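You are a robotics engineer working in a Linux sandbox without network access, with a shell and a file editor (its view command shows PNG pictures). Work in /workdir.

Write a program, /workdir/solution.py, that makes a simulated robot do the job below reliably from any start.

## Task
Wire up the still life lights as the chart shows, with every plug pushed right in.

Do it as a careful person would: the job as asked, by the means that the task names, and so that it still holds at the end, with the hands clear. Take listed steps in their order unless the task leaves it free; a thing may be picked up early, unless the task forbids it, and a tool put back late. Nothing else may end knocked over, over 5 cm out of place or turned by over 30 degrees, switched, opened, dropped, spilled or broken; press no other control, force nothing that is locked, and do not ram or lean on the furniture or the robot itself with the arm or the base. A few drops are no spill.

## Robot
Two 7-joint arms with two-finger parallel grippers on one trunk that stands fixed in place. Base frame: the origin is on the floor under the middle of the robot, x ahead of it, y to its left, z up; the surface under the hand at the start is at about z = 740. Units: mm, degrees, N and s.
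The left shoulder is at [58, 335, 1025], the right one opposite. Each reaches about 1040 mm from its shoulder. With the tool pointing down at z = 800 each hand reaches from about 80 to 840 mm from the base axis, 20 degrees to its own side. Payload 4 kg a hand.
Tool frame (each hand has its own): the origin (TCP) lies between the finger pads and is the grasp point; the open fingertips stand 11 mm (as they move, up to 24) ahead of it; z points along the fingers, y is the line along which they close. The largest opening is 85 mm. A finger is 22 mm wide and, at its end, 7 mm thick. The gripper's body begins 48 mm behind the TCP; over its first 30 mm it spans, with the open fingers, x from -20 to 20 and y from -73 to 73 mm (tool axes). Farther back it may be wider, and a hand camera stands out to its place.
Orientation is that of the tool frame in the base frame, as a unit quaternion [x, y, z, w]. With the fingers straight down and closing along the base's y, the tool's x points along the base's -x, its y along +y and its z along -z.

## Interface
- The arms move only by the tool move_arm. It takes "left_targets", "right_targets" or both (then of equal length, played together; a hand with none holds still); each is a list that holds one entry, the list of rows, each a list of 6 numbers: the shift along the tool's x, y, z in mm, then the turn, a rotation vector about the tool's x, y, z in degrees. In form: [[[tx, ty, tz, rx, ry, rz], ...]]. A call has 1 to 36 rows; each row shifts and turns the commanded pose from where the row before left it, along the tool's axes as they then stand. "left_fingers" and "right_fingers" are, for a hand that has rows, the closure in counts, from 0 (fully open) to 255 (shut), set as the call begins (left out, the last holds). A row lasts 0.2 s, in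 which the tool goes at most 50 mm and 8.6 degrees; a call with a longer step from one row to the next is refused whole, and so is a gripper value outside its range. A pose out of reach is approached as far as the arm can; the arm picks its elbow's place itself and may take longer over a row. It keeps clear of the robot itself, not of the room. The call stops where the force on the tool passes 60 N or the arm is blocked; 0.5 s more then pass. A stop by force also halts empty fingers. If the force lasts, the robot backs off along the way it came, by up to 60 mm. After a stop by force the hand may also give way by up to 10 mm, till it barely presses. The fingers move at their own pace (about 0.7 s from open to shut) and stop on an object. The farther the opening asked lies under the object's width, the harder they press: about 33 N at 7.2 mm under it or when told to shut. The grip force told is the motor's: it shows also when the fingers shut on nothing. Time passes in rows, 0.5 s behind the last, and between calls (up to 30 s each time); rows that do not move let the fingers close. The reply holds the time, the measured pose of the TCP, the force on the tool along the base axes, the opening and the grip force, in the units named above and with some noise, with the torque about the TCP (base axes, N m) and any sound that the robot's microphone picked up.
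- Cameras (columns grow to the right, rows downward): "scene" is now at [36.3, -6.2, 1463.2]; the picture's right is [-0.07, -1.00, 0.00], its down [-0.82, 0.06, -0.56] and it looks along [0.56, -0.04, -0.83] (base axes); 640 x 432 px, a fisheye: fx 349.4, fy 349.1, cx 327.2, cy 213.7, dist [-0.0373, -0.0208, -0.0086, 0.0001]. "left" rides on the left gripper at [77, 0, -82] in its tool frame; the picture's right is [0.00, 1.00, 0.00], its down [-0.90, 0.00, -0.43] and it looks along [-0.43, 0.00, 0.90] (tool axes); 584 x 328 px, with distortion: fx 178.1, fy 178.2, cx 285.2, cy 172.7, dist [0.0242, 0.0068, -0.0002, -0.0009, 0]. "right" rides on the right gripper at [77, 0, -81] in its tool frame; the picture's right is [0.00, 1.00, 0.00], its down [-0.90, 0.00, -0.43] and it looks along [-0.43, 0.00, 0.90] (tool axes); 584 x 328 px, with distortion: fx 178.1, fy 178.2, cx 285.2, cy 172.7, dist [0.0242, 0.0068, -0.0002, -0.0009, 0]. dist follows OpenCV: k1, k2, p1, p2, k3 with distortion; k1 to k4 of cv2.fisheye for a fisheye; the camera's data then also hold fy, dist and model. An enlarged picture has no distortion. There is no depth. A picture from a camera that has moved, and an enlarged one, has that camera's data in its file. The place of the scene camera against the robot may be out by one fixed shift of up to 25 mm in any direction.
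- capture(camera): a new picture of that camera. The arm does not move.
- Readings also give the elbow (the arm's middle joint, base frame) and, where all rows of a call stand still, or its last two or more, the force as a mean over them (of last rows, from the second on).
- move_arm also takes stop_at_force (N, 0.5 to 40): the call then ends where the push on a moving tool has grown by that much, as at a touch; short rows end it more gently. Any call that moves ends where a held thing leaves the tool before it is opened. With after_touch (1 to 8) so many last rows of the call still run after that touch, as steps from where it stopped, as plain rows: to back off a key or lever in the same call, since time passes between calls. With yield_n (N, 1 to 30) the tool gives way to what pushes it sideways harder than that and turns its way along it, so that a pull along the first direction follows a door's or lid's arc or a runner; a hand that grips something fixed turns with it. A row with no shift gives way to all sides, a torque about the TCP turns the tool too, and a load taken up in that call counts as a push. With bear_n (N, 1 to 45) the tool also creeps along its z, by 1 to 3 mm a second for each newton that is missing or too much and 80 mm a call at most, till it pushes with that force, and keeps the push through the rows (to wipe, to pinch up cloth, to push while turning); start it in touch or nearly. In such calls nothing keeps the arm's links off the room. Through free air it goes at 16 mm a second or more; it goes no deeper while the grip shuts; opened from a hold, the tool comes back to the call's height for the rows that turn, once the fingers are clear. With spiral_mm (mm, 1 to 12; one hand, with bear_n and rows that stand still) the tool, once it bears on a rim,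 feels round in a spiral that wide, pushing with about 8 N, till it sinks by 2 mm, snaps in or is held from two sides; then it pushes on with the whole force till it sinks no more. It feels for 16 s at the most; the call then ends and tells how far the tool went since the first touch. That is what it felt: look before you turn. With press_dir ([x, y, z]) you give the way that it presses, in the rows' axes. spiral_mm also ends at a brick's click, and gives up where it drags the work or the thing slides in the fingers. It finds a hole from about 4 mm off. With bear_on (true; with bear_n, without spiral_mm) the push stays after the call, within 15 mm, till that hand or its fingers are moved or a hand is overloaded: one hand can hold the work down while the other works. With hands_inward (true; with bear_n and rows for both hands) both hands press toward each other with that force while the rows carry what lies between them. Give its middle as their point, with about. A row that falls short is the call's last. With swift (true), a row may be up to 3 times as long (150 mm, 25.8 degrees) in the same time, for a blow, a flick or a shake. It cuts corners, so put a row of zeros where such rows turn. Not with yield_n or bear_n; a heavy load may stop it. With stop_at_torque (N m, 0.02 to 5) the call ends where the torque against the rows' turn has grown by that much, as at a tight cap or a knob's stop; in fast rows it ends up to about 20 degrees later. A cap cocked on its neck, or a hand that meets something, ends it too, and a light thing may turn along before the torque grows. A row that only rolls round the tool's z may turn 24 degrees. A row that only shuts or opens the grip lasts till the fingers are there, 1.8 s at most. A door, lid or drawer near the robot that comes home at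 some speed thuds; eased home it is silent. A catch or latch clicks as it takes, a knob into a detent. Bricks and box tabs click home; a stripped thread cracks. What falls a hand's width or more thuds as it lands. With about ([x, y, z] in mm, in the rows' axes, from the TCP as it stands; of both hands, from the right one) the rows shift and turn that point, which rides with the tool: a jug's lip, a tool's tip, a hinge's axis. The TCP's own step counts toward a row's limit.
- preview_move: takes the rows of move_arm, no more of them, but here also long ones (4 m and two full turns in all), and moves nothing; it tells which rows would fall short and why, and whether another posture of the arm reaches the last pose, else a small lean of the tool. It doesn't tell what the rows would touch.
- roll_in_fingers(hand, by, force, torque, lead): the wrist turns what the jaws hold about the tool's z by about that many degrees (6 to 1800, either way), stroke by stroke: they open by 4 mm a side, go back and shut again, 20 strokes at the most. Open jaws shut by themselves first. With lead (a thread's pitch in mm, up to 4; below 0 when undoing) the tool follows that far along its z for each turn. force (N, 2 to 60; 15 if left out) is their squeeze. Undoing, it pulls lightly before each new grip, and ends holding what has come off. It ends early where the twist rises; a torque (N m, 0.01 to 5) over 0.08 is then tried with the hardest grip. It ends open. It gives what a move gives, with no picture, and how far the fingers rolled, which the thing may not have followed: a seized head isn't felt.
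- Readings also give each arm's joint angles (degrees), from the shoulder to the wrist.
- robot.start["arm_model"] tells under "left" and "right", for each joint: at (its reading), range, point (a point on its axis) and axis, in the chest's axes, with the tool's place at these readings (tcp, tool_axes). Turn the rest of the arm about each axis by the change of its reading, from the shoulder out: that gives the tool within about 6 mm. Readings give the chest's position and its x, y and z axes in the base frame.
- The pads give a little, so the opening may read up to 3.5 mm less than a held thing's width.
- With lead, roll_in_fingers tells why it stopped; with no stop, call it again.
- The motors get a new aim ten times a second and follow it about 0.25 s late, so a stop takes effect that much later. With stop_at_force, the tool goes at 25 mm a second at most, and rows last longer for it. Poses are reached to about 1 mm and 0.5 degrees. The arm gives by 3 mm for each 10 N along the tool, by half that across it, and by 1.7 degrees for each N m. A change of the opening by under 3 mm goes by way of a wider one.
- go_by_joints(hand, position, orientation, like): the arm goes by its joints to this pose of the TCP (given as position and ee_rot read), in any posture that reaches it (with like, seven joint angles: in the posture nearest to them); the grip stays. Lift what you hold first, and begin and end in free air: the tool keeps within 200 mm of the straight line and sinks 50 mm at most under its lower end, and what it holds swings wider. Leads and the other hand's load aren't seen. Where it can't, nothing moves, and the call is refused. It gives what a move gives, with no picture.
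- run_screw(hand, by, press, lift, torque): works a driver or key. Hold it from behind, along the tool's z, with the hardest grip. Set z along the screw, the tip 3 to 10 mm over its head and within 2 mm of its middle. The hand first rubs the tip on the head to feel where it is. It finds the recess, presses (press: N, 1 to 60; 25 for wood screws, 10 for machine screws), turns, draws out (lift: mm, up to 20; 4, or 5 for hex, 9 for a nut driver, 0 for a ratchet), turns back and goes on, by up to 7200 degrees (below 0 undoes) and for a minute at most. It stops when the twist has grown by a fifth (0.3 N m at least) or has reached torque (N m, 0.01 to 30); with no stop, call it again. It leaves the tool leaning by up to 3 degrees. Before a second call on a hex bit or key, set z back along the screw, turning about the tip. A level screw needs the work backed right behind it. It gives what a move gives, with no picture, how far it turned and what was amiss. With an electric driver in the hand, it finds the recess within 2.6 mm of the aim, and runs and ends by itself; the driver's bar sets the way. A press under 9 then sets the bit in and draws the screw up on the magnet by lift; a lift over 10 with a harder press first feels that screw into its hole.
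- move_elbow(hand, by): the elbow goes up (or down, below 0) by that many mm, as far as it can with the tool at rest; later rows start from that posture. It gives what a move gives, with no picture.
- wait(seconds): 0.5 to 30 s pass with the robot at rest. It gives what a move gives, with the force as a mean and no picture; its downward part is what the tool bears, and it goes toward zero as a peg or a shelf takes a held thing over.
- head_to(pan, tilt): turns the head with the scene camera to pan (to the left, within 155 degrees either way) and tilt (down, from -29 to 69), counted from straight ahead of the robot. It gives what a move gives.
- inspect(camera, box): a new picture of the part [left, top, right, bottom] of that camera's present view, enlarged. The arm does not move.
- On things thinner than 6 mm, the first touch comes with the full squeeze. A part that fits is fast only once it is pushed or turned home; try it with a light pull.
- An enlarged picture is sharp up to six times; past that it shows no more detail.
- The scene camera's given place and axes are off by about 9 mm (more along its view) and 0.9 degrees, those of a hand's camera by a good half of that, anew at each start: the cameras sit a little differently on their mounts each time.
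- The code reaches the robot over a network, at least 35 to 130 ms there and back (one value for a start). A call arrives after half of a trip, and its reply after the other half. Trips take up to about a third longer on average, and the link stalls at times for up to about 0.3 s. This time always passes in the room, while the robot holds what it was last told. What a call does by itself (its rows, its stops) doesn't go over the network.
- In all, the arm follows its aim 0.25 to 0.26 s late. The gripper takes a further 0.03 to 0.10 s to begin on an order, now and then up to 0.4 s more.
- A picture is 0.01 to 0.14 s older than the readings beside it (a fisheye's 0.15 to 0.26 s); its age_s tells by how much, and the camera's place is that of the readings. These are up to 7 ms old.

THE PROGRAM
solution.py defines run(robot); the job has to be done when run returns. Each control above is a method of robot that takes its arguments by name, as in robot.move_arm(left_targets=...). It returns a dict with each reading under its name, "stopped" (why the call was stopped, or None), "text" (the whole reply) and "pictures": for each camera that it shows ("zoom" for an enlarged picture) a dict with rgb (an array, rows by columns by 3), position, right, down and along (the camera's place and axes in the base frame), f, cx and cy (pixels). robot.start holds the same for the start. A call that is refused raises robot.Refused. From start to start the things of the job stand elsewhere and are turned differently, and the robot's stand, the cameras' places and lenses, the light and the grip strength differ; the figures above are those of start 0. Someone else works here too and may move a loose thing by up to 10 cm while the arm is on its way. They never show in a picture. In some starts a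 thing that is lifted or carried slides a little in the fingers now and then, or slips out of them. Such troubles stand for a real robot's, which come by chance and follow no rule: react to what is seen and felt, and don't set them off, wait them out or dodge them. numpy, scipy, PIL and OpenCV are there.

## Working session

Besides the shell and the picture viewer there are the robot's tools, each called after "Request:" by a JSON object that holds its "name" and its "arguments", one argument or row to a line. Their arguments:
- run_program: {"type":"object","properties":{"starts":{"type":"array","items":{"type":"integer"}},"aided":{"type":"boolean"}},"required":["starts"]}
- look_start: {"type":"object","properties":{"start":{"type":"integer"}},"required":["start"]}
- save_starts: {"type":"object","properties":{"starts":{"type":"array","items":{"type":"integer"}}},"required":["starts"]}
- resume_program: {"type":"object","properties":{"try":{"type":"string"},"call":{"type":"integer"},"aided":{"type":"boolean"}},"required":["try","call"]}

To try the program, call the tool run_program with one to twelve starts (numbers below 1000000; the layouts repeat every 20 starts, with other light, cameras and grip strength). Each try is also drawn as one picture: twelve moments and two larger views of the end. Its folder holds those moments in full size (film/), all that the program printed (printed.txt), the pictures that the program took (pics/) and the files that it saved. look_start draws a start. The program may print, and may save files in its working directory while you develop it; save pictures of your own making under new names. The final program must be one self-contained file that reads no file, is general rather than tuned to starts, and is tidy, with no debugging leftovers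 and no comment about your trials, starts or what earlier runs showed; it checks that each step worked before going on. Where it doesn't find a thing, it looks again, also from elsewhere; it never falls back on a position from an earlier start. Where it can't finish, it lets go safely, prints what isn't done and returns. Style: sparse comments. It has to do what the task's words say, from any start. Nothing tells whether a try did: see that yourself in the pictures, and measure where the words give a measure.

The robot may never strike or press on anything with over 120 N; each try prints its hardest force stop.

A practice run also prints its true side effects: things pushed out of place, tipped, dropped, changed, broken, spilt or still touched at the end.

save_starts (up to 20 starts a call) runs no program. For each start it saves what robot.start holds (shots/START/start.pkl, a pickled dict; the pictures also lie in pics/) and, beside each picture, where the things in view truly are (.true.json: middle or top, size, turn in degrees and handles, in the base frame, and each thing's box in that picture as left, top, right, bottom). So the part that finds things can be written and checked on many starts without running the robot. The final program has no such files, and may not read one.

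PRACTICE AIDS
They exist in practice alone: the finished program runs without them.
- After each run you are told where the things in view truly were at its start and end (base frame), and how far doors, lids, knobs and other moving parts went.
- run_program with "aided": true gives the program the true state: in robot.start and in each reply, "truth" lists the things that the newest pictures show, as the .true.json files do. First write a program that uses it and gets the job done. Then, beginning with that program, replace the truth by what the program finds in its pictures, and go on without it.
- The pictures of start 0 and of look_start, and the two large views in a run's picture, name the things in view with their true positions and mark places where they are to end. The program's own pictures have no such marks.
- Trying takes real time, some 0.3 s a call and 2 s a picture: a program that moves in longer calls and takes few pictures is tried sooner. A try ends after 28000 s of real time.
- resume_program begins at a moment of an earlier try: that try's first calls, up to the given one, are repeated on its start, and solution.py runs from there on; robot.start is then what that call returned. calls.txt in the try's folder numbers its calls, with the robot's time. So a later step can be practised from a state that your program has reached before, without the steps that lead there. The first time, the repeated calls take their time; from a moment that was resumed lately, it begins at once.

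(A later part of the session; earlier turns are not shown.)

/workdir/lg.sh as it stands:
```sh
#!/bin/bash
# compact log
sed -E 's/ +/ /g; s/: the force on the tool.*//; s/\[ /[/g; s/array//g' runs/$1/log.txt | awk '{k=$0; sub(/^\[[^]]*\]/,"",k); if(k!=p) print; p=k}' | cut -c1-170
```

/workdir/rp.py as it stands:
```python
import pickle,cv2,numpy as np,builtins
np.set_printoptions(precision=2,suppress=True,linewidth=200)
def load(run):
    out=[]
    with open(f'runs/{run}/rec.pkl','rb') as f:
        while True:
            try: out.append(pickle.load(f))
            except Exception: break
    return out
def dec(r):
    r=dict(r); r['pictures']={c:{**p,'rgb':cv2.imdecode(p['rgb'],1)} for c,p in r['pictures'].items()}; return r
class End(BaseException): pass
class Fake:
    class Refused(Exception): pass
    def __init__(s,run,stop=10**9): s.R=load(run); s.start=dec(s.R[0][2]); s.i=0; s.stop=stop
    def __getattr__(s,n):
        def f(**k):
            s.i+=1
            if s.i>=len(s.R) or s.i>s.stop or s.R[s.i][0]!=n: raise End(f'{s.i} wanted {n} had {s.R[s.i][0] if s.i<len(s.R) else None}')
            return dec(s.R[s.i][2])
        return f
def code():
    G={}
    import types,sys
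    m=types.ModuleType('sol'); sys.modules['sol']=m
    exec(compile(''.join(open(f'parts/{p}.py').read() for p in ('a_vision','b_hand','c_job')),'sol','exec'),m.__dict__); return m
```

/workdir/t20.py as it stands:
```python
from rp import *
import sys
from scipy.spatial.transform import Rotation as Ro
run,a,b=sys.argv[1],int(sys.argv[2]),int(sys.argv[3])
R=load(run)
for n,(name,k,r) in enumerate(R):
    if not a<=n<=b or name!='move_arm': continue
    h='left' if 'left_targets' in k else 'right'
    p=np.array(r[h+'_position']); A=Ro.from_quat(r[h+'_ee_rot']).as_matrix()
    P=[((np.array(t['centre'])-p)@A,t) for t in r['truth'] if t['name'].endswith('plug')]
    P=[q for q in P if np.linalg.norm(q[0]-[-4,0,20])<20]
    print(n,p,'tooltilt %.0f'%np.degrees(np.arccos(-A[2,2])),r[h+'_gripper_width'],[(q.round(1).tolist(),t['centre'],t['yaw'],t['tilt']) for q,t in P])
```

```bash
cd /workdir && cat parts/b_hand.py
```

```text
# ---------------------------------------------------------------- arms

TILT = 10.0
CARRY_Z = TABLE_Z + 135
HANG_Z = TABLE_Z + 550
FINGER_REACH = 24.0
GRIP_DEPTH = 20.5
GRIP_BEHIND = 4.0
AJAR, WIDE, SHUT = 180, 150, 255
SWING_ROWS = 7  # one swing of a hanging lead
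STILL = [0.0] * 6


class Trouble(Exception):
    """A step did not go as meant; the job looks again and goes on."""


def heard(reply, sound):
    return any(line.startswith("heard") and sound in line for line in reply["text"].splitlines())


class Link:
    """The robot with its latest readings, and whether a plug was heard to pop out."""

    def __init__(self, robot):
        self.robot, self.readings, self.popped = robot, dict(robot.start), False

    def call(self, control, **arguments):
        try:
            reply = getattr(self.robot, control)(**arguments)
        except self.robot.Refused as refusal:
            raise Trouble(f"{control} was refused: {refusal}")
        self.readings.update(reply)
        self.popped |= heard(reply, "pop")
        return reply

    def picture(self, camera, box=None):
        if box is None:
            return self.call("capture", camera=camera)["pictures"][camera]
        return self.call("inspect", camera=camera, box=[int(round(c)) for c in box])["pictures"]["zoom"]


@dataclass(eq=False)
class Pose:
    """A tool pose: fingers down, leaning forward by tilt, with the camera on the side away from yaw."""
    point: np.ndarray
    yaw: float = 0.0
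    tilt: float = TILT

    @property
    def axes(self):
        return Rotation.from_euler("yz", [180 - self.tilt, self.yaw], degrees=True).as_matrix()

    def shifted(self, by):
        return replace(self, point=self.point + by)

    def at(self, z):
        return replace(self, point=at_height(self.point, z))

    def place(self, local):
        return self.point + np.asarray(local) @ self.axes.T


def pose_with(local, point, yaw, tilt=TILT):
    """The pose that brings a point of the tool frame to a point in the room."""
    pose = Pose(np.zeros(3), yaw, tilt)
    return pose.shifted(point - pose.place(local))


def gripper_shell():
    slices = [(24, -11, 11, 22), (12, -11, 11, 25), (0, -11, 11, 29), (-15, -20, 20, 40), (-30, -20, 20, 58),
              (-48, -22, 22, 64), (-62, -30, 30, 64), (-78, -42, 42, 64), (-70, 40, 100, 46), (-110, -45, 100, 46)]
    return np.array([(x, y, z) for z, low, high, half in slices
                     for x in np.linspace(low, high, 5) for y in np.linspace(-half, half, 11)])


SHELL = gripper_shell()
RESTS = {"left": Pose(np.array([145.0, 498, 960]), 100, 0), "right": Pose(np.array([60.0, -560, 1000]), -125, 0)}


class Hand:
    def __init__(self, link, name):
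        self.link, self.name = link, name
        self.side = 1 if name == "left" else -1
        self.shoulder = np.array([58.0, 335 * self.side, 1025])
        self.rest, self.ready = RESTS[name], Pose(np.array([340.0, 390 * self.side, 1010]), 45 * self.side, 0)
        self.fix, self.tone, self.calibrated = np.zeros(6), None, False
        picture = link.picture(name)
        self.lens = {**picture, "position": (picture["position"] - self.point) @ self.axes,  # in the tool frame
                     **{axis: np.array(picture[axis]) @ self.axes for axis in ("right", "down", "along")}}

    def read(self, what):
        return np.array(self.link.readings[f"{self.name}_{what}"], float)

    @property
    def point(self):
        return self.read("position")

    @property
    def axes(self):
        return Rotation.from_quat(self.read("ee_rot")).as_matrix()

    @property
    def opening(self):
        return float(self.read("gripper_width"))

    @property
    def pose(self):
        axes = self.axes
        yaw = np.degrees(np.arctan2(-axes[0, 1], axes[1, 1]))
        return Pose(self.point, yaw, np.degrees(np.arctan2(axes[:, 2] @ ahead(yaw), -axes[2, 2])))

    @property
    def resting(self):
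        return np.linalg.norm(self.point - self.rest.point) < 30

    def distance(self, point):
        return gap(point, self.shoulder)

    def bearing(self, point):
        return np.degrees(np.arctan2(point[1] - self.shoulder[1], point[0] - self.shoulder[0]))

    def twist(self, pose):
        """How far the wrist is turned from its stop; below zero the elbow has to swing out."""
        return (self.side * (pose.yaw - self.bearing(pose.point)) + 60) % 360 - 60

    def allows(self, pose):
        return -35 <= self.twist(pose) <= 285

    def rows(self, poses, step, turn=6.5, blend=1):
        """Rows through the poses in straight lines; blend spreads each change of speed over that many rows."""
        marks = [np.array([*p.point, self.bearing(p.point) + self.side * self.twist(p), p.tilt])
                 for p in (self.pose, *poses)]
        path = [marks[0]] * (blend - 1)
        for a, b in zip(marks, marks[1:]):
            count = int(max(np.linalg.norm(b[:3] - a[:3]) / step, np.linalg.norm(b[3:] - a[3:]) / turn)) + 1
            path += list(np.linspace(a, b, count + 1)[1:])
        path += [marks[-1]] * (blend - 1)
        point, axes, rows = self.point, self.axes, []
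        for mark in np.lib.stride_tricks.sliding_window_view(np.array(path), blend, axis=0).mean(-1):
            pose = Pose(mark[:3], *mark[3:])
            roll = Rotation.from_matrix(axes.T @ pose.axes).as_rotvec(degrees=True)
            rows.append([float(v) for v in (*axes.T @ (pose.point - point), *roll)])
            point, axes = pose.point, pose.axes
        return rows

    def route(self, poses):
        return [self.ready, *poses] if self.resting else list(poses)

    def reaches(self, *poses):
        if not all(map(self.allows, poses)):
            return False
        try:
            reply = self.link.call("preview_move", **{f"{self.name}_targets": [self.rows(self.route(poses), 400, 90)]})
        except Trouble:
            return False
        return "short" not in reply["text"]

    def send(self, rows, fingers=None, **options):
        if fingers is not None:
            options[f"{self.name}_fingers"] = fingers
        return self.link.call("move_arm", **{f"{self.name}_targets": [rows]}, **options)

    def attempt(self, *poses, step=44, blend=1, pause=2, **options):
        """Moves through the poses and returns the last reply, stopped or not."""
        rows = self.rows(self.route(poses), step, blend=blend) + [STILL] * pause
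        for i in range(0, len(rows), 36):
            reply = self.send(rows[i:i + 36], **options)
            if reply["stopped"] or "out of reach" in reply["text"]:
                break
        return reply

    def move(self, *poses, **options):
        reply = self.attempt(*poses, **options)
        if reply["stopped"]:
            raise Trouble(reply["stopped"].split(";")[0])
        if np.linalg.norm(self.point - poses[-1].point) > 25:
            raise Trouble(f"the {self.name} hand fell short of its goal")

    def settle(self, pose, tolerance):
        for _ in range(4):
            if np.linalg.norm(self.point - pose.point) < tolerance:
                return
            self.move(pose, pause=3)

    def bear(self, direction, force):
        """Pushes on in short strokes until the tool meets that force."""
        for _ in range(4):
            reply = self.send(self.rows([self.pose.shifted(3 * direction)], 2) + [STILL] * 2, stop_at_force=15)
            note(f"  bear {self.read('ft_force')} at {self.point}")
            if reply["stopped"] or -self.read("ft_force") @ direction > force:
                return

    def grip(self, counts):
        self.send([STILL], fingers=counts)

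    def release(self):
        self.grip(AJAR)
        self.attempt(self.pose.at(max(CARRY_Z, self.point[2])), pause=0)

    def close_on(self, pose):
        """Comes down to a pose, feeling for anything in the way, and shuts the fingers."""
        self.move(pose.at(self.point[2]), pose.shifted(45 * UP), pause=0)
        self.move(pose.shifted(14 * UP), stop_at_force=6)
        self.settle(pose.shifted(14 * UP), 1.0)
        self.attempt(pose, step=3, stop_at_force=4)
        if self.point[2] > pose.point[2] + 0.7 and self.read("ft_force")[2] < 2:
            self.attempt(pose, step=1, stop_at_force=4)
        self.grip(SHUT)
        note(f"  grasp off {self.point - pose.point} force {self.read('ft_force')} width {self.opening}")

    def fold(self):
        """Goes to rest by the joints, with the elbow up and the wrist unwound."""
        like = [-self.side * self.bearing(self.rest.point), -5, 0, 128, 0, 57, 180 - self.twist(self.rest)]
        try:
            self.link.call("go_by_joints", hand=self.name, like=[float(a) for a in like],
                           position=self.rest.point.tolist(),
                           orientation=Rotation.from_matrix(self.rest.axes).as_quat().tolist())
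        except Trouble:
            self.attempt(self.ready, self.rest)

    def park(self):
        if not self.resting:
            clear = self.pose.at(max(CARRY_Z + 40, self.point[2])).shifted(-35 * ahead(self.bearing(self.point)))
            self.attempt(clear, self.ready, pause=0)
            self.fold()

    def look(self, point, span):
        """An enlarged view that is about span mm wide at that point."""
        lens, local = View(self.lens, self.fix), (point - self.point) @ self.axes
        size = np.array(lens.rgb.shape[1::-1])
        half = size / 2 * np.clip(span * lens.px_per_mm(local) / size[0], 1 / 6, 1)
        middle = np.clip(lens.pixel(local), half, size - half)
        picture = self.link.picture(self.name, (*middle - half, *middle + half))
        if self.tone is None:
            self.tone = table_tone(picture["rgb"])
        view = View(picture, self.fix, self.tone)
        inner = self.opening / 2 - 2
        for side in (1, -1):
            view.blank(self.pose.place([(x, side * (inner + y), z) for x in (-13, 13)
                                        for y, z in ((0, 26), (18, 26), (0, -35), (45, -35))]))
        return view


@dataclass(eq=False)
class Hold:
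    """A plug or cable in a hand: its middle in the tool frame, and the tool's tilt and turn against it."""
    hand: Hand
    colour: str = ""
    centre: np.ndarray = field(default_factory=lambda: np.array([-GRIP_BEHIND, 0, GRIP_DEPTH]))
    tilt: float = TILT
    turn: float = 0.0
    exact: bool = True
    least_opening: float = 10.0

    def pose(self, centre, yaw):
        return pose_with(self.centre, centre, yaw + self.turn, self.tilt)

    def before(self, device, socket, distance):
        """The pose with the pin's tip that far in front of a socket."""
        return self.pose(device.socket(socket) - (distance + PIN + PLUG_HALF) * ahead(device.yaw), device.yaw)

    def lookout(self, device, socket):
        aside = 22 * (np.sign(device.sockets[socket]) or self.hand.side)
        return self.before(device, socket, 18).shifted(aside * ahead(device.yaw + 90)).at(CARRY_Z + 10)

    def plugging(self, device, socket):
        return [self.lookout(device, socket), self.before(device, socket, 14), self.before(device, socket, -PIN - 12)]

    def hanging(self, over, z=HANG_Z, tilt=70):
        """The pose in which the lead hangs over a point."""
        yaw = self.hand.bearing(over)
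        centre = at_height(over, z) + 36 * ahead(yaw)
        tilt = min(tilt, np.interp(self.hand.distance(centre), (730, 880), (55, 70)))  # keeps the wrist bent
        return pose_with(self.centre, centre, yaw + 8 * self.hand.side, tilt)

    def laying(self, landing, heading=None):
        """The poses that set the hanging plug down at a point and draw back from it, so that it tips over."""
        forward = ahead(self.hand.bearing(landing) if heading is None else heading)
        stages = (495, -25, 70), (455, 10, 70), (310, 120, 42), (250, 140, 30), (165, 142, 16)
        return [self.hanging(landing - back * forward, TABLE_Z + height, tilt) for height, back, tilt in stages]
```

```bash
cd /workdir && sed -n 1,380p parts/c_job.py
```

```text
# ---------------------------------------------------------------- the table

APRON, HALF_TABLE = 270, 675  # the free table in front of the row of devices, and to either side of its middle
LANE = 130  # how far in front of the row the leads are carried
HEAD_POSES = [(0, 55), (0, 47), (15, 52), (-15, 52), (0, 62)]


class Bench:
    """What the scene camera tells: where the devices stand and where the loose leads lie."""

    def __init__(self, link):
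        self.link = link
        self.devices = [Device("dimmer", "grey", 210, 100, 75, {"IN": 75, "1": 25, "2": -25, "3": -75}),
                        Device("battery", "grey", 100, 100, 85, {"OUT": 0}),
                        *(Device(f"{c} spotlight", c, 64, 100, 85, {c.upper(): 0}) for c in ("red", "blue", "cream"))]
        self.dimmer = self.devices[0]
        self.owner = {socket: device for device in self.devices for socket in device.sockets}
        self.seated = set()
        self.fix, self.trued = np.zeros(6), False
        self.overview = self.table = self.allowed = None

    @property
    def origin(self):
        """The middle of the row's front, on the table."""
        return np.array([np.median([d.face[0] for d in self.devices]), self.dimmer.face[1], TABLE_Z])

    def lane(self, y):
        return np.array([self.origin[0] - LANE, y, TABLE_Z])

    def socket(self, name):
        return self.owner[name].socket(name)

    def true_up(self, dimmer):
        """Takes over the dimmer's place as a hand measured it, and finds the scene camera's error from it."""
        if not self.trued:
            seen = self.dimmer
            view = self.zoom([seen.face + (0, y, z) for y in (-130, 130) for z in (-50, 50)])
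            marks = [(dimmer.socket(s), pixel) for s, pixel in find_rings(view, seen, seen.sockets, 12, 12).items()]
            self.fix = fit_eye(view.picture, marks if len(marks) > 2 else [(dimmer.face, view.pixel(seen.face))])
            note(f"  eye {len(marks)} {self.fix} {[View(view.picture, self.fix).pixel(p) - q for p, q in marks]}")
            self.overview = View(self.overview.picture, self.fix, self.overview.tone)
            seen.face = dimmer.face
            self.survey()
            self.trued = True
        self.dimmer.face, self.dimmer.yaw = dimmer.face, dimmer.yaw

    def turn_head(self, pan, tilt):
        self.link.call("head_to", pan=pan, tilt=tilt)
        self.overview = View(self.link.picture("scene"))
        self.overview.tone = table_tone(Plan([self.overview], (400, -450), (850, 450), TABLE_Z, 4).rgb)

    def zoom(self, corners):
        pixels = self.overview.pixel(np.array(corners))
        box = np.clip([pixels.min(0), pixels.max(0)], 0, self.overview.rgb.shape[1::-1])
        return View(self.link.picture("scene", box.ravel()), self.fix, self.overview.tone)

    def locate_devices(self, plan, rim):
        """Finds the devices, or those that have left their measured places; tells whether all have a place."""
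        free = plan.rgb.max(-1) > 0
        for device in self.devices:
            score, point, yaw = match_device(plan, device, range(-36, 37, 3), free, rim)
            stay = 0.0
            if self.trued:
                yaws = device.yaw + np.arange(-4, 5, 2)
                stay = match_device(plan, device, yaws, plan.within(device.face, 14), rim)[0]
            if score >= 0.5 and stay < 0.85 * score:
                note(*(["NOTE moved", device.name] if self.trued else []))
                device.face, device.yaw = at_height(point, SOCKET_Z) - FOOT_INSET * ahead(yaw), yaw
            elif device.face is None:
                return False
            free &= ~plan.within(device.face, device.width / 2 + 20)
        return True

    def find_devices(self):
        for pan, tilt in HEAD_POSES:
            self.turn_head(pan, tilt)
            if self.locate_devices(Plan([self.overview], (350, -650), (950, 650), TABLE_Z, 3), 6):
                return
        raise Trouble("not all of the devices are in sight")

    def find_chart(self):
        for aside, half in ((60, 320), (0, 400), (180, 280), (-120, 280)):
            middle = self.origin + (250, aside, 165)
            chart = read_chart(self.zoom([middle + (0, y, z) for y in (-half, half) for z in (-150, 130)]), middle)
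            note(f"chart {aside} {bool(chart)}")
            if chart:
                return chart
        return None

    def read_wiring(self):
        """The chart's leads, those of the right side and the inner ones first, each from its inner end."""
        chart = self.find_chart()
        if not chart:
            for pan, tilt in ((0, 35), (15, 40), (-15, 40)):
                self.turn_head(pan, tilt)
                if chart := self.find_chart():
                    break
            else:
                raise Trouble("the chart cannot be read")
            self.find_devices()
        place = {socket: self.socket(socket)[1] - self.origin[1] for socket in self.owner}
        ends = {colour: sorted(sockets, key=lambda s: abs(place[s])) for colour, sockets in chart.items()}
        return dict(sorted(ends.items(), key=lambda item: (place[item[1][1]] > 0, abs(place[item[1][1]]))))

    def survey(self):
        middle = self.origin
        views = [self.zoom([middle + (x, y + side, 0) for x in (-310, 80) for side in (-240, 240)])
                 for y in (-50, 370, -470)]
        self.locate_devices(Plan(views, middle[:2] - (160, 520), middle[:2] + (120, 520), TABLE_Z, 2), 4)
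        self.table = Plan(views, middle[:2] - (340, 700), middle[:2] + (80, 600), PLUG_Z, 1)
        self.allowed = self.open_table(self.table, views[0].origin)

    def open_table(self, plan, eye):
        """The part of a plan that is table, and that neither a device nor a seated plug hides from the eye."""
        hidden = np.zeros(plan.rgb.shape[:2], np.uint8)
        solids = [[d.face + u * ahead(d.yaw) + w * ahead(d.yaw + 90) + (z - 40) * UP for u in (0, d.depth + 30)
                   for w in (-d.width / 2 - 15, d.width / 2 + 15) for z in (0, 135)] for d in self.devices]
        solids += [[self.socket(s) + u * ahead(self.owner[s].yaw) + w * ahead(self.owner[s].yaw + 90)
                    for u in (0, -38) for w in (-12, 12)] for s in self.seated]
        for corners in solids:
            rays = np.array(corners) - eye
            flat = eye + rays * ((plan.low[2] - eye[2]) / rays[:, 2:])
            outline = ((flat - plan.low)[:, 1::-1] / plan.step).astype(np.int32)
            cv2.fillConvexPoly(hidden, cv2.convexHull(outline), 1)
        x, y, _ = np.moveaxis(plan.points - self.origin, -1, 0)
        return (hidden == 0) & (x > -APRON) & (np.abs(y) < HALF_TABLE + 15)

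    def loose_plugs(self, colour):
        return [p for p in find_plugs(self.table, colour, self.allowed, 2) if p.score > 0.85]

    def stretches(self, colour, near):
        """Pieces of a lead's cable by which it could be taken, the nearest to a point first."""
        plan = self.table
        room, allowed = plan.room(colour, self.allowed), self.allowed.copy()
        bodies = (ndimage.gaussian_filter(plan.mask(colour), 3 / plan.step) > 0.75) & self.allowed
        if bodies.any():
            allowed &= ndimage.distance_transform_edt(~bodies) * plan.step > 25
        for least, reach in product((20, 10), (70, 100, 140, 200, 300, 500, 1500)):
            while found := find_stretch(plan, colour, allowed & (room > least) & plan.within(near, reach)):
                yield found
                allowed &= ~plan.within(found[0], 25)

    def lead_area(self, colour, right, left):
        """The area of a lead that lies on the table between two lines."""
        x, y = self.table.points[..., 0] - self.origin[0], self.table.points[..., 1]
        zone = self.allowed & (y > right) & (y < left) & (x < -25)
        return (self.table.mask(colour)[zone] > 0.6).sum() * self.table.step ** 2

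    def clearance(self, pose):
        """How far the gripper at this pose stays, sideways, from the devices and seated plugs that reach up to it."""
        points, least = pose.place(SHELL), np.inf
        for d in self.devices:
            u, w = (points - d.face) @ ahead(d.yaw), (points - d.face) @ ahead(d.yaw + 90)
            boxes = [(0, 0, d.width / 2, d.height)] + ([(25, 0, 48, 135)] if "spot" in d.name else [])
            boxes += [(-40, side, 8, 47) for name, side in d.sockets.items() if name in self.seated]
            for front, side, half, height in boxes:
                low = points[:, 2] < TABLE_Z + height + 4
                least = min(least, np.maximum(front - u, np.abs(w - side) - half)[low].min(initial=np.inf))
        return least

    def free_spots(self, colour, goal, hands):
        """Places for a plug that are clear of the other leads, the best first."""
        room = self.table.room(colour, self.allowed)
        front = min(d.face[0] for d in self.devices if abs(d.face[1] - goal[1]) < 250 or d is self.dimmer)
        spots = np.array([(front - x, goal[1] + y, PLUG_Z) for x in range(80, 220, 10) for y in range(-400, 401, 10)])
        spots = spots[np.abs(spots[:, 1] - self.origin[1]) < HALF_TABLE - 80]
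        clear = np.min([self.table.value(room, spots + (u, 0, 0)) for u in (-25, -10, 5, 20)], 0)
        cost = 15 * np.maximum(0, 26 - clear) + np.abs(spots[:, 1] - goal[1]) + 0.5 * np.abs(front - 95 - spots[:, 0])
        for hand in hands:
            cost += 20 * np.maximum(0, np.hypot(spots[:, 0] - 110, spots[:, 1] - hand.shoulder[1]) - 660)
        return spots[np.argsort(cost)]

    def free_lane(self, colour, hand):
        """The middle of the emptiest stretch of the lane on a hand's side."""
        room = np.minimum(self.table.room(colour, self.allowed), 50)
        stretch = np.array([(x, y, 0) for x in (-50, 0, 50) for y in range(-140, 141, 20)])
        middles = [self.lane(self.origin[1] + hand.side * y) for y in range(0, 481, 40)]
        return max(middles, key=lambda middle: self.table.value(room, middle + stretch).mean())


def clutter(plan, plug, pose):
    """The area of leads where the fingertips would come down beside a plug."""
    u, w = np.mgrid[-14:15, -20:21]
    points = pose.place([0, 0, GRIP_DEPTH]) + u[..., None] * ahead(pose.yaw) + w[..., None] * ahead(pose.yaw + 90)
    own = np.abs((points - plug.centre) @ ahead(plug.yaw + 90)) < 11
    leads = np.max([plan.value(plan.mask(c), points) * ~(own & (c in (plug.colour, "black"))) for c in COLOURS], 0)
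    return float((leads > 0.6).sum())


def grasp_pose(plug, skew=0):
    tilt = TILT + np.clip(plug.pitch * ahead(skew)[0], -12, 12)
    pose = pose_with([0, 0, GRIP_DEPTH], plug.centre - GRIP_BEHIND * ahead(plug.yaw + skew), plug.yaw + skew, tilt)
    lowest = pose.place([[11, 0, FINGER_REACH], [-11, 0, FINGER_REACH]])[:, 2].min()
    return pose.shifted(max(0, TABLE_Z + 1 - lowest) * UP)


def pinch_pose(point, yaw):
    return Pose(at_height(point, TABLE_Z + FINGER_REACH + 0.3), yaw, 0)


# ---------------------------------------------------------------- the job

FLUSH_FORCE = 13  # a plug snaps in a little before its body meets the face


class Job:
    def __init__(self, robot):
        self.link = Link(robot)
        self.hands = [Hand(self.link, name) for name in ("left", "right")]
        self.bench = Bench(self.link)
        self.wiring, self.hold = {}, None
        self.brought, self.unchecked, self.doubted = set(), set(), set()
        self.set_aside, self.relaid, self.unplugged = Counter(), Counter(), Counter()
        self.misses = defaultdict(list)

    # -------- measuring

    def survey(self):
        for hand in self.hands:
            hand.park()
        self.bench.survey()

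    def sight_dimmer(self, hand):
        """The dimmer as a hand's camera sees it, sought from one stand after another until its sockets show."""
        guess = self.bench.dimmer
        for x, y in ((-130, 0), (-200, 0), (-60, 0), (-150, 80), (-150, -80)):
            hand.attempt(Pose(guess.face + (x, y, 130), 0, 25), fingers=0, pause=3)
            dimmer = sight_front(hand.look(guess.face - 40 * UP, 600), guess, 120)
            note(f"  dimmer {dimmer and dimmer.face - guess.face}")
            if dimmer and len(find_rings(hand.look(dimmer.face, 330), dimmer, dimmer.sockets, 12, 10)) > 2:
                return dimmer
        raise Trouble(f"the {hand.name} camera did not find the dimmer")

    def calibrate(self, hand):
        """Finds how the hand's camera sits on its mount, from the dimmer's sockets seen from several sides."""
        dimmer, sightings, misfit = self.sight_dimmer(hand), [], np.inf
        stands = [((-100, 0, 100), 0, 28), ((-70, -40, 65), 28, 15), ((-70, 40, 65), -28, 15),
                  ((-105, 0, 50), 0, 25), ((-55, 0, 115), 0, 5)]
        for (x, y, z), yaw, tilt in stands:
            point = dimmer.face + x * ahead(dimmer.yaw) + y * ahead(dimmer.yaw + 90) + z * UP
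            hand.attempt(Pose(point, yaw, tilt), pause=3)
            view = hand.look(dimmer.face - 10 * UP, 330)
            rings = find_rings(view, dimmer, dimmer.sockets, 16, 14)
            if len(rings) >= (2 if sightings else 3):
                sightings.append((view.picture, rings))
                hand.fix, dimmer.face, dimmer.yaw, misfit = fit_mount(sightings, dimmer)
        note(f"  calib {len(sightings)} {hand.fix} {dimmer.face} {dimmer.yaw:.1f} {misfit:.2f}")
        if len(sightings) < 4 or misfit > 1.0:
            hand.fix = np.zeros(6)
            raise Trouble(f"the {hand.name} camera did not see the dimmer's sockets well")
        hand.park()
        self.bench.true_up(dimmer)
        hand.calibrated = True

    def search(self, colour):
        """Looks for a lead's plugs with the hand cameras, along the row."""
        note(f"SEARCH {colour}")
        plugs = []
        for hand in self.hands:
            for aside in (480, 150):
                point = self.bench.lane(self.bench.origin[1] + hand.side * aside)
                hand.attempt(Pose(point + (-40, 0, 250), hand.bearing(point) + 5 * hand.side, 0), fingers=0, pause=3)
                view = hand.look(point, 620)
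                plan = Plan([view], point[:2] - (180, 230), point[:2] + (200, 230), PLUG_Z, 1)
                allowed = self.bench.open_table(plan, view.origin) & (plan.points[..., 0] > point[0] - 120)
                plugs += [plug for plug in find_plugs(plan, colour, allowed, 1)
                          if plug.score > 0.85 and all(gap(plug.centre, p.centre) > 12 for p in plugs)]
            hand.park()
        return sorted(plugs, key=lambda plug: -plug.score)

    def examine(self, hand, plug, skew):
        """Measures a plug from two stands above it."""
        views = []
        for offset, height, span, reach, turn in ((65, CARRY_Z, 190, 32, 60), (0, CARRY_Z - 25, 150, 18, 35)):
            pose = grasp_pose(plug, skew).at(height)
            stands = [pose.shifted(side * offset * ahead(pose.yaw + 90)) for side in (1, -1)]
            pose = min(stands, key=lambda p: max(hand.distance(p.point), 560) + 4 * max(0, 10 - hand.twist(p)))
            if self.bench.clearance(pose) < 10:
                pose = pose.at(CARRY_Z + 35)
            hand.attempt(pose, fingers=WIDE if skew % 180 else AJAR, pause=3)
            views.append(hand.look(plug.centre, span))
            plan = Plan(views[-1:], plug.centre[:2] - 80, plug.centre[:2] + 80, plug.centre[2], 0.75)
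            found = [p for p in find_plugs(plan, plug.colour, plan.within(plug.centre, reach + 15), 0.5)
                     if p.score > 0.8 and gap(p.centre, plug.centre) < reach and abs(wrap(p.yaw - plug.yaw)) < turn]
            if not found:
                raise Trouble(f"the {plug.colour} plug is not where it was seen")
            nearest = min(found, key=lambda p: gap(p.centre, plug.centre))
            plug, misfit = fit_plug(views, nearest, 0.3 if len(views) == 1 else 10)
        note(f"  plug {plug.centre - self.bench.origin} yaw {plug.yaw:.1f} pitch {plug.pitch:.1f} misfit {misfit:.2f}")
        if misfit > 0.5:
            raise Trouble(f"the {plug.colour} plug's outline is unclear")
        if plug.centre[2] < PLUG_Z + 2.5 and abs(plug.pitch) < 5:
            flat, _ = fit_plug(views[1:], replace(plug, centre=at_height(plug.centre, PLUG_Z), pitch=0.0), 0.01)
            plug = replace(flat, pitch=0.0)
        return plug

    def sight_socket(self, hand, socket):
        """Measures where a socket is by its ring, and which way it faces by its device's foot."""
        device = self.bench.owner[socket]
        view = hand.look(device.face - 20 * UP, device.width + 160)
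        ring = find_ring(view, device.socket(socket), device.yaw, 16, 12)
        if ring is None and (moved := sight_front(view, device, 45)):
            note("NOTE ring by outline")
            ring = find_ring(view, moved.socket(socket), moved.yaw, 10, 10)
        if ring is None:
            raise Trouble(f"the {socket} socket is not where it was seen")
        place = view.hit(ring, SOCKET_Z)
        note(f"  {socket} off {place - device.socket(socket)} yaw {device.yaw:.1f}")
        device.pin(socket, place, device.yaw)
        front = sight_front(view, device, 3 + abs(device.sockets[socket]) / 15)
        if front:
            device.pin(socket, place, front.yaw)
        note(f"  yaw {device.yaw:.1f} {bool(front)}")

    def still_filled(self, hand, socket):
        """Looks at a socket that was filled; it is empty again if its ring shows."""
        device = self.bench.owner[socket]
        hand.move(Hold(hand).lookout(device, socket).shifted(15 * UP), fingers=AJAR, pause=3)
        view = hand.look(device.face - 20 * UP, device.width + 160)
        self.unchecked.discard(socket)
        if find_ring(view, device.socket(socket), device.yaw, 16, 12, least=0.78) is None:
            return True
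        note(f"NOTE {socket} is empty")
        self.vacate(socket)
        return False

    def recheck(self, hand):
        for socket in sorted(self.to_check(hand), key=lambda s: -hand.side * self.bench.socket(s)[1]):
            self.still_filled(hand, socket)

    # -------- handling

    def pick(self, hand, plug, skew):
        self.misses[plug.colour].append(plug.centre)
        plug = self.examine(hand, plug, skew)
        pose = grasp_pose(plug, skew)
        if self.bench.clearance(pose) < 2:
            raise Trouble(f"the {plug.colour} plug lies too near a device")
        hand.close_on(pose)
        if not 11 < hand.opening < 14.5:
            raise Trouble(f"the {plug.colour} plug is not squarely in the fingers")
        centre = (plug.centre - hand.point) @ hand.axes * [1, 0, 1]
        exact = plug.pitch == 0 or abs(plug.pitch) < 25 and self.relaid[plug.colour] % 2 == 1
        tilt = np.clip(hand.pose.tilt - plug.pitch * ahead(skew)[0], -10, 35)
        self.lift(Hold(hand, plug.colour, centre, tilt, 180 * round(skew / 180), exact))

    def lift(self, hold):
        """Raises what the fingers have closed on, and puts it back if it is caught."""
        hand, low = hold.hand, hold.hand.pose
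        hand.move(low.shifted(12 * UP), step=6, pause=0)
        if hand.attempt(low.at(CARRY_Z), stop_at_force=5, pause=0)["stopped"] or hand.opening < hold.least_opening:
            hand.attempt(low.shifted(4 * UP), step=20)
            raise Trouble(f"the {hold.colour} lead did not come up freely")
        self.hold = hold
        self.misses[hold.colour].clear()

    def carry(self, *poses, **options):
        hold = self.hold
        try:
            hold.hand.move(*poses, **options)
        finally:
            if hold.hand.opening < 1:
                self.hold = None
        if hold.hand.opening < hold.least_opening:
            raise Trouble(f"the {hold.colour} lead slipped in the fingers")

    def hoist(self, y):
        """Lifts the held lead clear of the table and carries it along the lane."""
        hold, start = self.hold, self.bench.lane(self.hold.hand.point[1])
        self.brought.discard(hold.colour)
        self.carry(hold.hanging(start, TABLE_Z + 250, tilt=25), hold.hanging(start, HANG_Z - 90),
                   step=24, blend=3, pause=3)
        tops = [hold.hanging(start, HANG_Z + extra) for extra in (130, 70, 0)]  # high, so a hooked lead slides off
        self.carry(next(filter(hold.hand.reaches, tops), tops[-1]), step=24, blend=SWING_ROWS)
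        self.carry(hold.hanging(self.bench.lane(y)), step=40, blend=SWING_ROWS)

    def swing_over(self, landing, heading=None):
        self.hoist(landing[1])
```

```bash
cd /workdir && sed -n 381,900p parts/c_job.py
```

```text
        self.carry(*self.hold.laying(landing, heading), step=18, blend=3, pause=0)

    def lay_down(self, spot, yaw=0):
        hand, pose = self.hold.hand, self.hold.pose(spot, yaw)
        self.carry(pose.at(CARRY_Z), pose.shifted(45 * UP), step=25, pause=0)
        hand.attempt(pose.shifted(0.5 * UP), step=5, stop_at_force=3)
        self.let_go()

    def lay_aside(self, goal, *other_hands):
        """Lays the held plug on a free place near the goal, to be taken up anew."""
        hold = self.hold
        holds = [hold, *map(Hold, other_hands)]
        spots = self.bench.free_spots(hold.colour, goal, [h.hand for h in holds])[::8]
        for spot in [spot for spot in spots if self.bench.clearance(hold.pose(spot, 0)) > 5][:20]:
            if all(h.hand.reaches(h.pose(spot, 0).at(CARRY_Z), h.pose(spot, 0)) for h in holds):
                note(f"  aside at {spot - self.bench.origin}")
                self.relaid[hold.colour] += 1
                return self.lay_down(spot)
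        raise Trouble("there is no free place on the table")

    def set_down(self):
        """Lowers whatever is held onto the lane, by touch."""
        hand = self.hold.hand
        pose = replace(hand.pose, point=self.bench.lane(hand.point[1]), tilt=TILT)
        hand.attempt(pose.at(CARRY_Z), stop_at_force=4)
        hand.attempt(hand.pose.at(TABLE_Z + 35), stop_at_force=4)
        self.let_go()

    def let_go(self):
        hand, self.hold = self.hold.hand, None
        hand.release()

    def plug_in(self, socket):
        hold, hand, device = self.hold, self.hold.hand, self.bench.owner[socket]
        self.sight_socket(hand, socket)
        pose = hold.before(device, socket, 14)
        self.carry(pose.shifted(-6 * ahead(device.yaw) + 55 * UP), step=20, pause=0)
        self.carry(pose, stop_at_force=5)
        for aside in (0, 2.5, -2.5):
            hand.settle(pose.shifted(aside * ahead(device.yaw + 90)), 1.0)
            view = hand.look(device.socket(socket), 100)
            ring = find_ring(view, device.socket(socket), device.yaw, 5, 4)
            if ring is not None:
                break
        else:
            raise Trouble(f"the {socket} socket is not in front of the plug")
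        note(f"  ring off {view.hit(ring, SOCKET_Z) - device.socket(socket)}")
        device.pin(socket, view.hit(ring, SOCKET_Z), device.yaw)
        pose = hold.before(device, socket, 3)
        self.carry(pose, step=4, pause=3)
        hand.settle(pose, 0.7)
        if not self.push_home(device, socket):
            self.draw_back(device, 32)
            raise Trouble(f"the {hold.colour} plug did not snap into {socket}")
        self.bench.seated.add(socket)
        self.unchecked.add(socket)
        self.relaid[hold.colour] = 0
        inward = ahead(device.yaw)
        hand.bear(inward, FLUSH_FORCE)
        device.face = device.face + inward * ((hand.point - hold.before(device, socket, -PIN).point) @ inward)
        self.let_go()

    def push_home(self, device, socket):
        hand, inward = self.hold.hand, ahead(device.yaw)
        flush = self.hold.before(device, socket, -PIN)
        for stroke in (PIN + 5.5, 2.5, 2.5, 2.5):
            reply = hand.send(hand.rows([hand.pose.shifted(stroke * inward)], 2) + [STILL], stop_at_force=15)
            note(f"  push {hand.point - flush.point} force {hand.read('ft_force')}")
            if heard(reply, "snap"):
                return True
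            if reply["stopped"] or (flush.point - hand.point) @ inward > 5:
                break
        return False

    def draw_back(self, device, distance):
        """Pulls the held plug back, briskly so that the device stays behind; tells whether it popped out."""
        earlier, self.link.popped = self.link.popped, False
        self.carry(self.hold.hand.pose.shifted(-distance * ahead(device.yaw)), step=16)
        popped, self.link.popped = self.link.popped, earlier
        return popped

    def grip_seated(self, hand, socket):
        if not self.still_filled(hand, socket):
            raise Trouble(f"the plug has come out of {socket}")
        hand.close_on(Hold(hand).before(self.bench.owner[socket], socket, 3 - PIN))
        if not 11 < hand.opening < 14.5:
            raise Trouble(f"the plug in {socket} is not squarely in the fingers")

    def press(self, socket):
        """Pushes a plug home that may have come loose."""
        note(f"NOTE press {socket}")
        hand = self.nearest_hand(socket)
        self.grip_seated(hand, socket)
        inward = ahead(self.bench.owner[socket].yaw)
        hand.attempt(hand.pose.shifted(16 * inward), step=2, stop_at_force=10)
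        hand.bear(inward, FLUSH_FORCE)
        hand.release()
        self.doubted.remove(socket)

    def unplug(self, colour, socket):
        """Takes a lead's seated end out again, so that the whole lead can be lifted."""
        note(f"NOTE unplug {socket}")
        hand = self.nearest_hand(socket)
        self.unplugged[colour] += 1
        self.grip_seated(hand, socket)
        self.hold, seat = Hold(hand, colour, exact=False), hand.pose
        if not self.draw_back(self.bench.owner[socket], 28):
            hand.attempt(seat, step=2, stop_at_force=12)
            self.doubted.add(socket)
            self.let_go()
            raise Trouble(f"the {colour} plug did not come out of {socket}")
        self.vacate(socket)
        self.carry(hand.pose.at(CARRY_Z), stop_at_force=5, pause=0)

    def spread_out(self, colour, near):
        """Takes a loose lead by its cable and lays it out along the lane."""
        note(f"TUG {colour} near {near - self.bench.origin}")
        options = ((hand, pinch_pose(point, yaw + turn)) for point, yaw in self.bench.stretches(colour, near)
                   for hand in sorted(self.hands, key=lambda h: h.distance(point)) for turn in (0, 180))
        for hand, pose in options:
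            if (not self.missed(colour, pose.point) and self.bench.clearance(pose) > 10
                    and hand.twist(pose) < 180 and hand.reaches(pose.at(CARRY_Z), pose)):
                break
        else:
            raise Trouble(f"the {colour} lead cannot be taken anywhere")
        self.misses[colour].append(pose.point)
        hand.move(pose.at(CARRY_Z), fingers=AJAR, pause=3)
        view = hand.look(at_height(pose.point, TABLE_Z), 150)
        plan = Plan([view], pose.point[:2] - 50, pose.point[:2] + 50, TABLE_Z + 2, 0.75)
        found = find_stretch(plan, colour, plan.within(pose.point, 14))
        if not found:
            raise Trouble(f"the {colour} cable is not where it was seen")
        hand.close_on(pinch_pose(found[0], pose.yaw))
        if not 1.2 < hand.opening < 7:
            raise Trouble(f"the {colour} cable is not in the fingers")
        self.lift(Hold(hand, colour, least_opening=1.2))
        middle, outward = self.bench.free_lane(colour, hand), np.array([0, 130 * hand.side, 0])
        self.hoist((middle + outward)[1])
        end = self.hold.pose(middle - outward, hand.bearing(middle - outward) + 8 * hand.side).at(CARRY_Z)
        self.carry(self.hold.hanging(middle, HANG_Z - 280, 35), end, step=18, blend=3)
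        self.set_down()

    # -------- deciding

    def open_sockets(self, colour):
        return [s for s in self.wiring[colour] if s not in self.bench.seated]

    def vacate(self, socket):
        for sockets in (self.bench.seated, self.unchecked, self.doubted):
            sockets.discard(socket)

    def nearest_hand(self, socket):
        return min(self.hands, key=lambda hand: hand.distance(self.bench.socket(socket)))

    def to_check(self, hand):
        return [socket for socket in self.unchecked if self.nearest_hand(socket) is hand]

    def missed(self, colour, point):
        return sum(gap(point, miss) < 20 for miss in self.misses[colour])

    def loose_plugs(self, colour):
        plugs = self.bench.loose_plugs(colour) or self.search(colour)
        note(f" {colour} plugs {[(p.centre[:2] - self.bench.origin[:2], round(p.yaw), round(p.score, 2)) for p in plugs]}")
        return [p for p in plugs if self.missed(colour, p.centre) < 2][:len(self.open_sockets(colour))]

    def best_grasp(self, plugs, hands, turn=0):
        """The (hand, plug, skew) that promises the cleanest grasp, or None."""
        options = []
        for plug in plugs:
            for skew in (0, 15, -15, 30, -30):
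                pose = grasp_pose(plug, turn + skew)
                crowd = clutter(self.bench.table, plug, pose)
                cost = 3 * abs(skew) + crowd + 300 * self.missed(plug.colour, plug.centre) - 100 * plug.score
                if crowd < 130 and self.bench.clearance(pose) > 6:
                    options += [(cost + 0.2 * hand.distance(pose.point), hand, plug, turn + skew) for hand in hands]
        for _, hand, plug, skew in sorted(options, key=lambda option: option[0]):
            pose = grasp_pose(plug, skew)
            if hand.distance(pose.point) < 850 and hand.reaches(pose.at(CARRY_Z), pose):
                note(f" {hand.name} takes {plug.centre[:2] - self.bench.origin[:2]} skew {skew} crowd {clutter(self.bench.table, plug, pose)}")
                return hand, plug, skew
        return None

    def take(self, plugs, hands):
        """Picks up one of the plugs, with one of these hands if it can; tells whether there was a way.

        A plug that can only be taken from its pin's side is turned round and laid down again.
        """
        grasp = (self.best_grasp(plugs, hands) or self.best_grasp(plugs, [h for h in self.hands if h not in hands])
                 or self.best_grasp(plugs, self.hands, 180))
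        if grasp:
            self.pick(*grasp)
            if self.hold.turn:
                self.lay_aside(self.hold.hand.point)
        return bool(grasp)

    def take_whole(self, colour, hands):
        """Picks up a loose lead by a plug, well inside the fingers; where none can be taken, spreads the lead out."""
        plugs = self.loose_plugs(colour)
        if not self.take(plugs, hands):
            self.spread_out(colour, [*(p.centre for p in plugs), *self.misses[colour], self.bench.origin][0])
        elif self.hold and self.hold.centre[2] > GRIP_DEPTH + 2 and self.relaid[colour] % 2 == 0:
            note("NOTE shallow")
            self.lay_aside(self.hold.hand.point)
        return self.hold is not None

    def landing(self, hand, colour, *then):
        """Where this hand can set the lead's hanging end down near its outer socket, or None."""
        near, far = map(self.bench.socket, self.wiring[colour])
        hold, x = Hold(hand), min(self.bench.origin[0], far[0]) - 115
        for beyond in (20, -15, -50, -100):
            point = np.array([x, far[1] + np.sign(far[1] - near[1]) * beyond, TABLE_Z])
            if hand.reaches(hold.hanging(point), *hold.laying(point), *then):
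                return point
        return None

    def in_the_way(self, colour):
        """A loose lead of the other side that lies where this side's leads are to go."""
        middle = self.bench.origin[1]
        place = {c: [self.bench.socket(s)[1] - middle for s in sockets] for c, sockets in self.wiring.items()}
        ours = [c for c in place if (sum(place[c]) > 0) == (sum(place[colour]) > 0)]
        span = middle + np.array([place[c] for c in ours])
        for other in reversed(self.wiring):
            if other not in ours and len(self.open_sockets(other)) == 2 and self.set_aside[other] < 3:
                margin = 0 if self.set_aside[other] else 60
                if self.bench.lead_area(other, span.min() - margin, span.max() + margin) > 250:
                    return other
        return None

    def clear_away(self, colour):
        """Moves a loose lead to the free end of the table, beyond the row."""
        note(f"CLEAR {colour}")
        hand, origin = self.hands[1], self.bench.origin
        taken = any(self.bench.lead_area(c, origin[1] - 700, origin[1] - 480) > 500 for c in COLOURS if c != colour)
        spot = at_height(origin + (-80, -470 if taken else -560, 0), PLUG_Z)
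        self.set_aside[colour] += 1
        if not self.take_whole(colour, [hand]):
            return
        if self.hold.hand is not hand:
            return self.lay_aside(origin, hand)
        self.swing_over(spot + (110, 18, 0), heading=0)
        self.lay_down(spot, hand.bearing(spot) + 15)

    def bring(self, colour):
        """Carries a whole lead to its sockets and plugs the held end in."""
        note(f"BRING {colour}")
        near = self.wiring[colour][0]
        device = self.bench.owner[near]
        landings = {hand: self.landing(hand, colour, *Hold(hand).plugging(device, near)) for hand in self.hands}
        able = [hand for hand in self.hands if landings[hand] is not None]
        if seated := [s for s in self.wiring[colour] if s in self.bench.seated]:
            self.unplug(colour, seated[0])
        elif not self.take_whole(colour, able):
            return
        hand = self.hold.hand
        landing = landings[hand] if hand in able else self.landing(hand, colour)
        note(f"  landing {landing} {hand in able}")
        if landing is not None:
            self.swing_over(landing)
            self.brought.add(colour)
        if hand in able:
            self.carry(self.hold.lookout(device, near), step=22, blend=3)
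            self.plug_in(near) if self.hold.exact else self.lay_aside(device.socket(near))
        else:
            self.lay_aside(device.socket(near), *able[:1])

    def connect(self, colour):
        """Plugs in one more end of a lead that lies near its sockets; tells whether one could be taken."""
        note(f"CONNECT {colour}")
        pairs = [(socket, plug) for plug in self.loose_plugs(colour) for socket in self.open_sockets(colour)]
        pairs.sort(key=lambda p: gap(self.bench.socket(p[0]), p[1].centre) + 200 * self.missed(colour, p[1].centre))
        for socket, plug in pairs:
            device = self.bench.owner[socket]
            able = [hand for hand in self.hands if hand.reaches(*Hold(hand).plugging(device, socket))]
            if not self.take([plug], able):
                continue
            if self.hold is None:
                return True
            if self.hold.hand in able and self.hold.exact:
                self.carry(self.hold.lookout(device, socket), step=25, pause=3)
                self.plug_in(socket)
            else:
                self.lay_aside(device.socket(socket), *([] if self.hold.hand in able else able))
            return True
        return False

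    def advance(self, colour):
        whole = len(self.open_sockets(colour)) == 2
        if whole and colour not in self.brought:
            other = self.in_the_way(colour)
            self.clear_away(other) if other else self.bring(colour)
        elif not self.connect(colour):
            if not whole and self.unplugged[colour] >= 3:
                raise Trouble(f"the {colour} lead's loose plug cannot be taken")
            self.bring(colour)

    def recover(self):
        """Sets down what is held and brings the hands up."""
        if self.hold:
            hand = self.hold.hand
            try:
                self.carry(hand.pose.at(max(CARRY_Z, hand.point[2])), stop_at_force=6)
                self.lay_aside(hand.point)
            except Trouble:
                if self.hold:
                    self.set_down()
        for hand in self.hands:
            if not hand.resting:
                hand.release()

    def open_steps(self):
        """What is still to be done, in its order, as (action, subject, number of tries)."""
        if self.link.popped:
            self.link.popped = False
            self.doubted |= self.bench.seated
        return [(self.calibrate, hand, 5) for hand in self.hands if not hand.calibrated] or [
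            *((self.advance, colour, 16) for colour in self.wiring if self.open_sockets(colour)),
            *((self.press, socket, 3) for socket in sorted(self.doubted)),
            *((self.recheck, hand, 4) for hand in self.hands if self.to_check(hand))]

    def work(self):
        for hand in self.hands:
            hand.fold()
        self.bench.find_devices()
        self.wiring = self.bench.read_wiring()
        note(self.wiring)
        tries = Counter()
        while step := next((step for step in self.open_steps() if tries[step] < step[2]), None):
            tries[step] += 1
            action, subject, _ = step
            try:
                self.survey()
                action(subject)
            except (Trouble, ValueError, cv2.error) as trouble:
                print(f"Looking again: {trouble}.")
                self.recover()
        for hand in self.hands:
            hand.park()

    def report(self):
        for colour, sockets in self.wiring.items():
            for socket in sockets:
                if socket not in self.bench.seated:
                    print(f"Not done: the {colour} lead is not plugged into {socket}.")
                elif socket in self.doubted:
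                    print(f"Not done: the {colour} plug may be loose in {socket}.")
        print(f"{len(self.bench.seated)} of {len(self.bench.owner)} plugs are in.")


def run(robot):
    job = Job(robot)
    try:
        job.work()
    except Trouble as trouble:
        print(f"Not done: {trouble}.")
    job.report()
```

```bash
cd /workdir && ls; ls runs 2>/dev/null | tail; cat rng.sh; cat sm.py
```

```text
ba0.py
chk.py
ed.py
ev.sh
final_026.py
final_031.py
final_033.py
good_012.py
good_013.py
lay.py
lg.sh
lib0.py
lint.py
mk.py
mont.py
old
ortho0.py
parts
pics
pv.py
rng.sh
rp.py
runs
sheet.py
shots
sm.py
solution.py
start0
stats0.py
stats1.py
sv.py
t10.py
t11.py
t12.py
t13.py
t14.py
t15.py
t16.py
t17.py
t18.py
t19.py
t20.py
t21.py
t22.py
t23.py
t24.py
t25.py
t26.py
t27.py
t28.py
t29.py
t3.py
t4.py
t5.py
t6.py
t7.py
t8.py
t9.py
t_vis.py
t_vis2.py
tmp
034_start256
034_start257
034_start258
034_start259
035_start230
035_start235
035_start244
035_start250
035_start258
035_start259
#!/bin/bash
./lg.sh $1 | awk -F'[][ ]' -v a=$2 -v b=$3 '$2>=a && $2<=b' | sed -E 's/^\[([0-9]+) [0-9]+s\]/\1/' | grep -E "${4:-.}" | cut -c1-115
import sys,re,glob
for d in sorted(glob.glob(f'runs/{sys.argv[1]}_start*')):
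    L=open(d+'/log.txt').read().split('\n')
    ev=[]
    for l in L:
        m=re.match(r'\[(\d+) (\d+)s\] +(.*)',l)
        if not m:
            if l.strip(): ev.append(l.strip()[:100])
            continue
        t=m[3]
        if re.search(r'TROUBLE|Looking again|aside|pop|thud|reach|refused|left the|blocked|Traceback|TUG|SEARCH|not done|Not done|NOTE',t): ev.append(f'[{m[1]}]'+re.sub(r' +',' ',t)[:95])
    last=[l for l in L if l][-1]
    print(d[5:],'|',' ; '.join(ev),'|',last[:14],'OK' if "8 of 8" in last else last[14:90])
```

```bash
cd /workdir && ./rng.sh 035_start250 335 385; ls runs/035_start250 runs/035_start250/pics | head -60; python t20.py 035_start244 255 275
```

```text
335 BRING yellow
337 yellow plugs [(([-83., -558.]), -18, 1.24), (([-5., -533.]), -12, 1.22)]
338 right takes [-83. -558.] skew 0 crowd 0.0
342 plug [-83.4 -560.1 6.7] yaw -16.5 pitch -2.3 misfit 0.07
349 grasp off [0.7 0.8 0. ] force [-0.8 -0.6 -0.1] width 13.1
351 landing [413.5 288.4 740. ] True
356 > heard: thud
356 > stopped in row 17 (right hand): the held thing left the tool; the commanded pose is now the measured one
356 Looking again: stopped in row 17 (right hand): the held thing left the tool.
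363 BRING yellow
365 yellow plugs [(([-181., 310.]), 114, 1.3), (([-54., 381.]), 78, 1.28)]
366 left takes [-181. 310.] skew 0 crowd 0.0
370 plug [-181.5 310.1 6.8] yaw 114.0 pitch -1.1 misfit 0.08
375 grasp off [-0.2 0.8 0.1] force [0.7 -0.1 -0.5] width 12.9
377 landing [413.5 288.4 740. ] True
384 1 off [-0.6 0.1 0. ] yaw 0.4
384 yaw -0.6 True
runs/035_start250:
calls.txt
film
film.png
log.txt
pics
printed.txt
rec.pkl
solution.py

runs/035_start250/pics:
000_left.json
000_left.png
000_right.json
000_right.png
000_scene.json
000_scene.png
001_left.json
001_left.png
002_right.json
002_right.png
007_scene.json
007_scene.png
008_zoom.json
008_zoom.png
009_zoom.json
009_zoom.png
010_zoom.json
010_zoom.png
011_zoom.json
011_zoom.png
014_zoom.json
014_zoom.png
015_zoom.json
015_zoom.png
017_zoom.json
017_zoom.png
019_zoom.json
019_zoom.png
022_zoom.json
022_zoom.png
024_zoom.json
024_zoom.png
026_zoom.json
026_zoom.png
030_zoom.json
030_zoom.png
031_zoom.json
031_zoom.png
032_zoom.json
032_zoom.png
033_zoom.json
033_zoom.png
034_zoom.json
034_zoom.png
035_zoom.json
035_zoom.png
036_zoom.json
036_zoom.png
039_zoom.json
256 [ 519.3 -477.5 1429.5] tooltilt 55 12.7 [([-2.2, -0.0, 19.7], [535.0, -485.0, 1420.0], -112.0, 135)]
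257 [ 513.4  216.1 1301.5] tooltilt 56 12.7 [([-2.0, 0.3, 19.7], [526.0, 228.0, 1292.0], -44.0, 137)]
258 [436.8 112.6 923.6] tooltilt 16 12.7 [([-2.1, 0.7, 19.9], [442.0, 118.0, 905.0], -47.0, 100)]
259 [575.4  92.3 884.8] tooltilt 10 12.7 [([-2.1, 0.3, 20.5], [581.0, 93.0, 865.0], -86.0, 94)]
261 [576.5  70.8 855.7] tooltilt 10 12.7 [([-2.1, -0.1, 20.3], [582.0, 71.0, 836.0], -85.0, 93)]
262 [580.5  68.3 797.2] tooltilt 10 12.7 [([-2.2, 0.3, 19.9], [586.0, 69.0, 778.0], -85.0, 94)]
263 [582.3  70.9 800. ] tooltilt 10 12.7 [([-2.2, -0.3, 20.7], [588.0, 71.0, 780.0], -85.0, 94)]
265 [593.2  71.6 800. ] tooltilt 10 12.7 [([-1.4, -0.0, 20.5], [598.0, 72.0, 780.0], -85.0, 93)]
266 [593.3  70.7 799.9] tooltilt 10 12.7 [([-2.3, -0.1, 20.6], [599.0, 71.0, 780.0], -85.0, 93)]
267 [604.1  72.3 799.3] tooltilt 9 12.7 [([-1.8, 0.5, 19.8], [609.0, 73.0, 780.0], -86.0, 91)]
268 [607.5  73.6 799.2] tooltilt 9 12.7 [([-2.1, -0.1, 20.8], [613.0, 74.0, 779.0], -85.0, 91)]
269 [609.4  74.4 799.2] tooltilt 9 12.7 [([-2.2, 0.1, 20.8], [615.0, 75.0, 779.0], -85.0, 91)]
270 [612.5  75.1 799.4] tooltilt 9 12.7 [([-1.3, -0.6, 19.9], [617.0, 75.0, 780.0], -85.0, 91)]
271 [585.3  70.5 798.9] tooltilt 10 12.7 [([-2.3, 0.2, 20.6], [591.0, 71.0, 779.0], -86.0, 92)]
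272 [584.6  72.6 876. ] tooltilt 10 12.7 [([-1.9, -0.1, 20.6], [590.0, 73.0, 856.0], -86.0, 92)]
274 [528.1  70.8 811.3] tooltilt 10 12.7 [([-2.4, 0.3, 20.0], [534.0, 71.0, 792.0], -89.0, 92)]
275 [531.9  72.1 767.2] tooltilt 10 12.7 [([-1.7, -0.1, 19.8], [537.0, 72.0, 748.0], -89.0, 92)]
```

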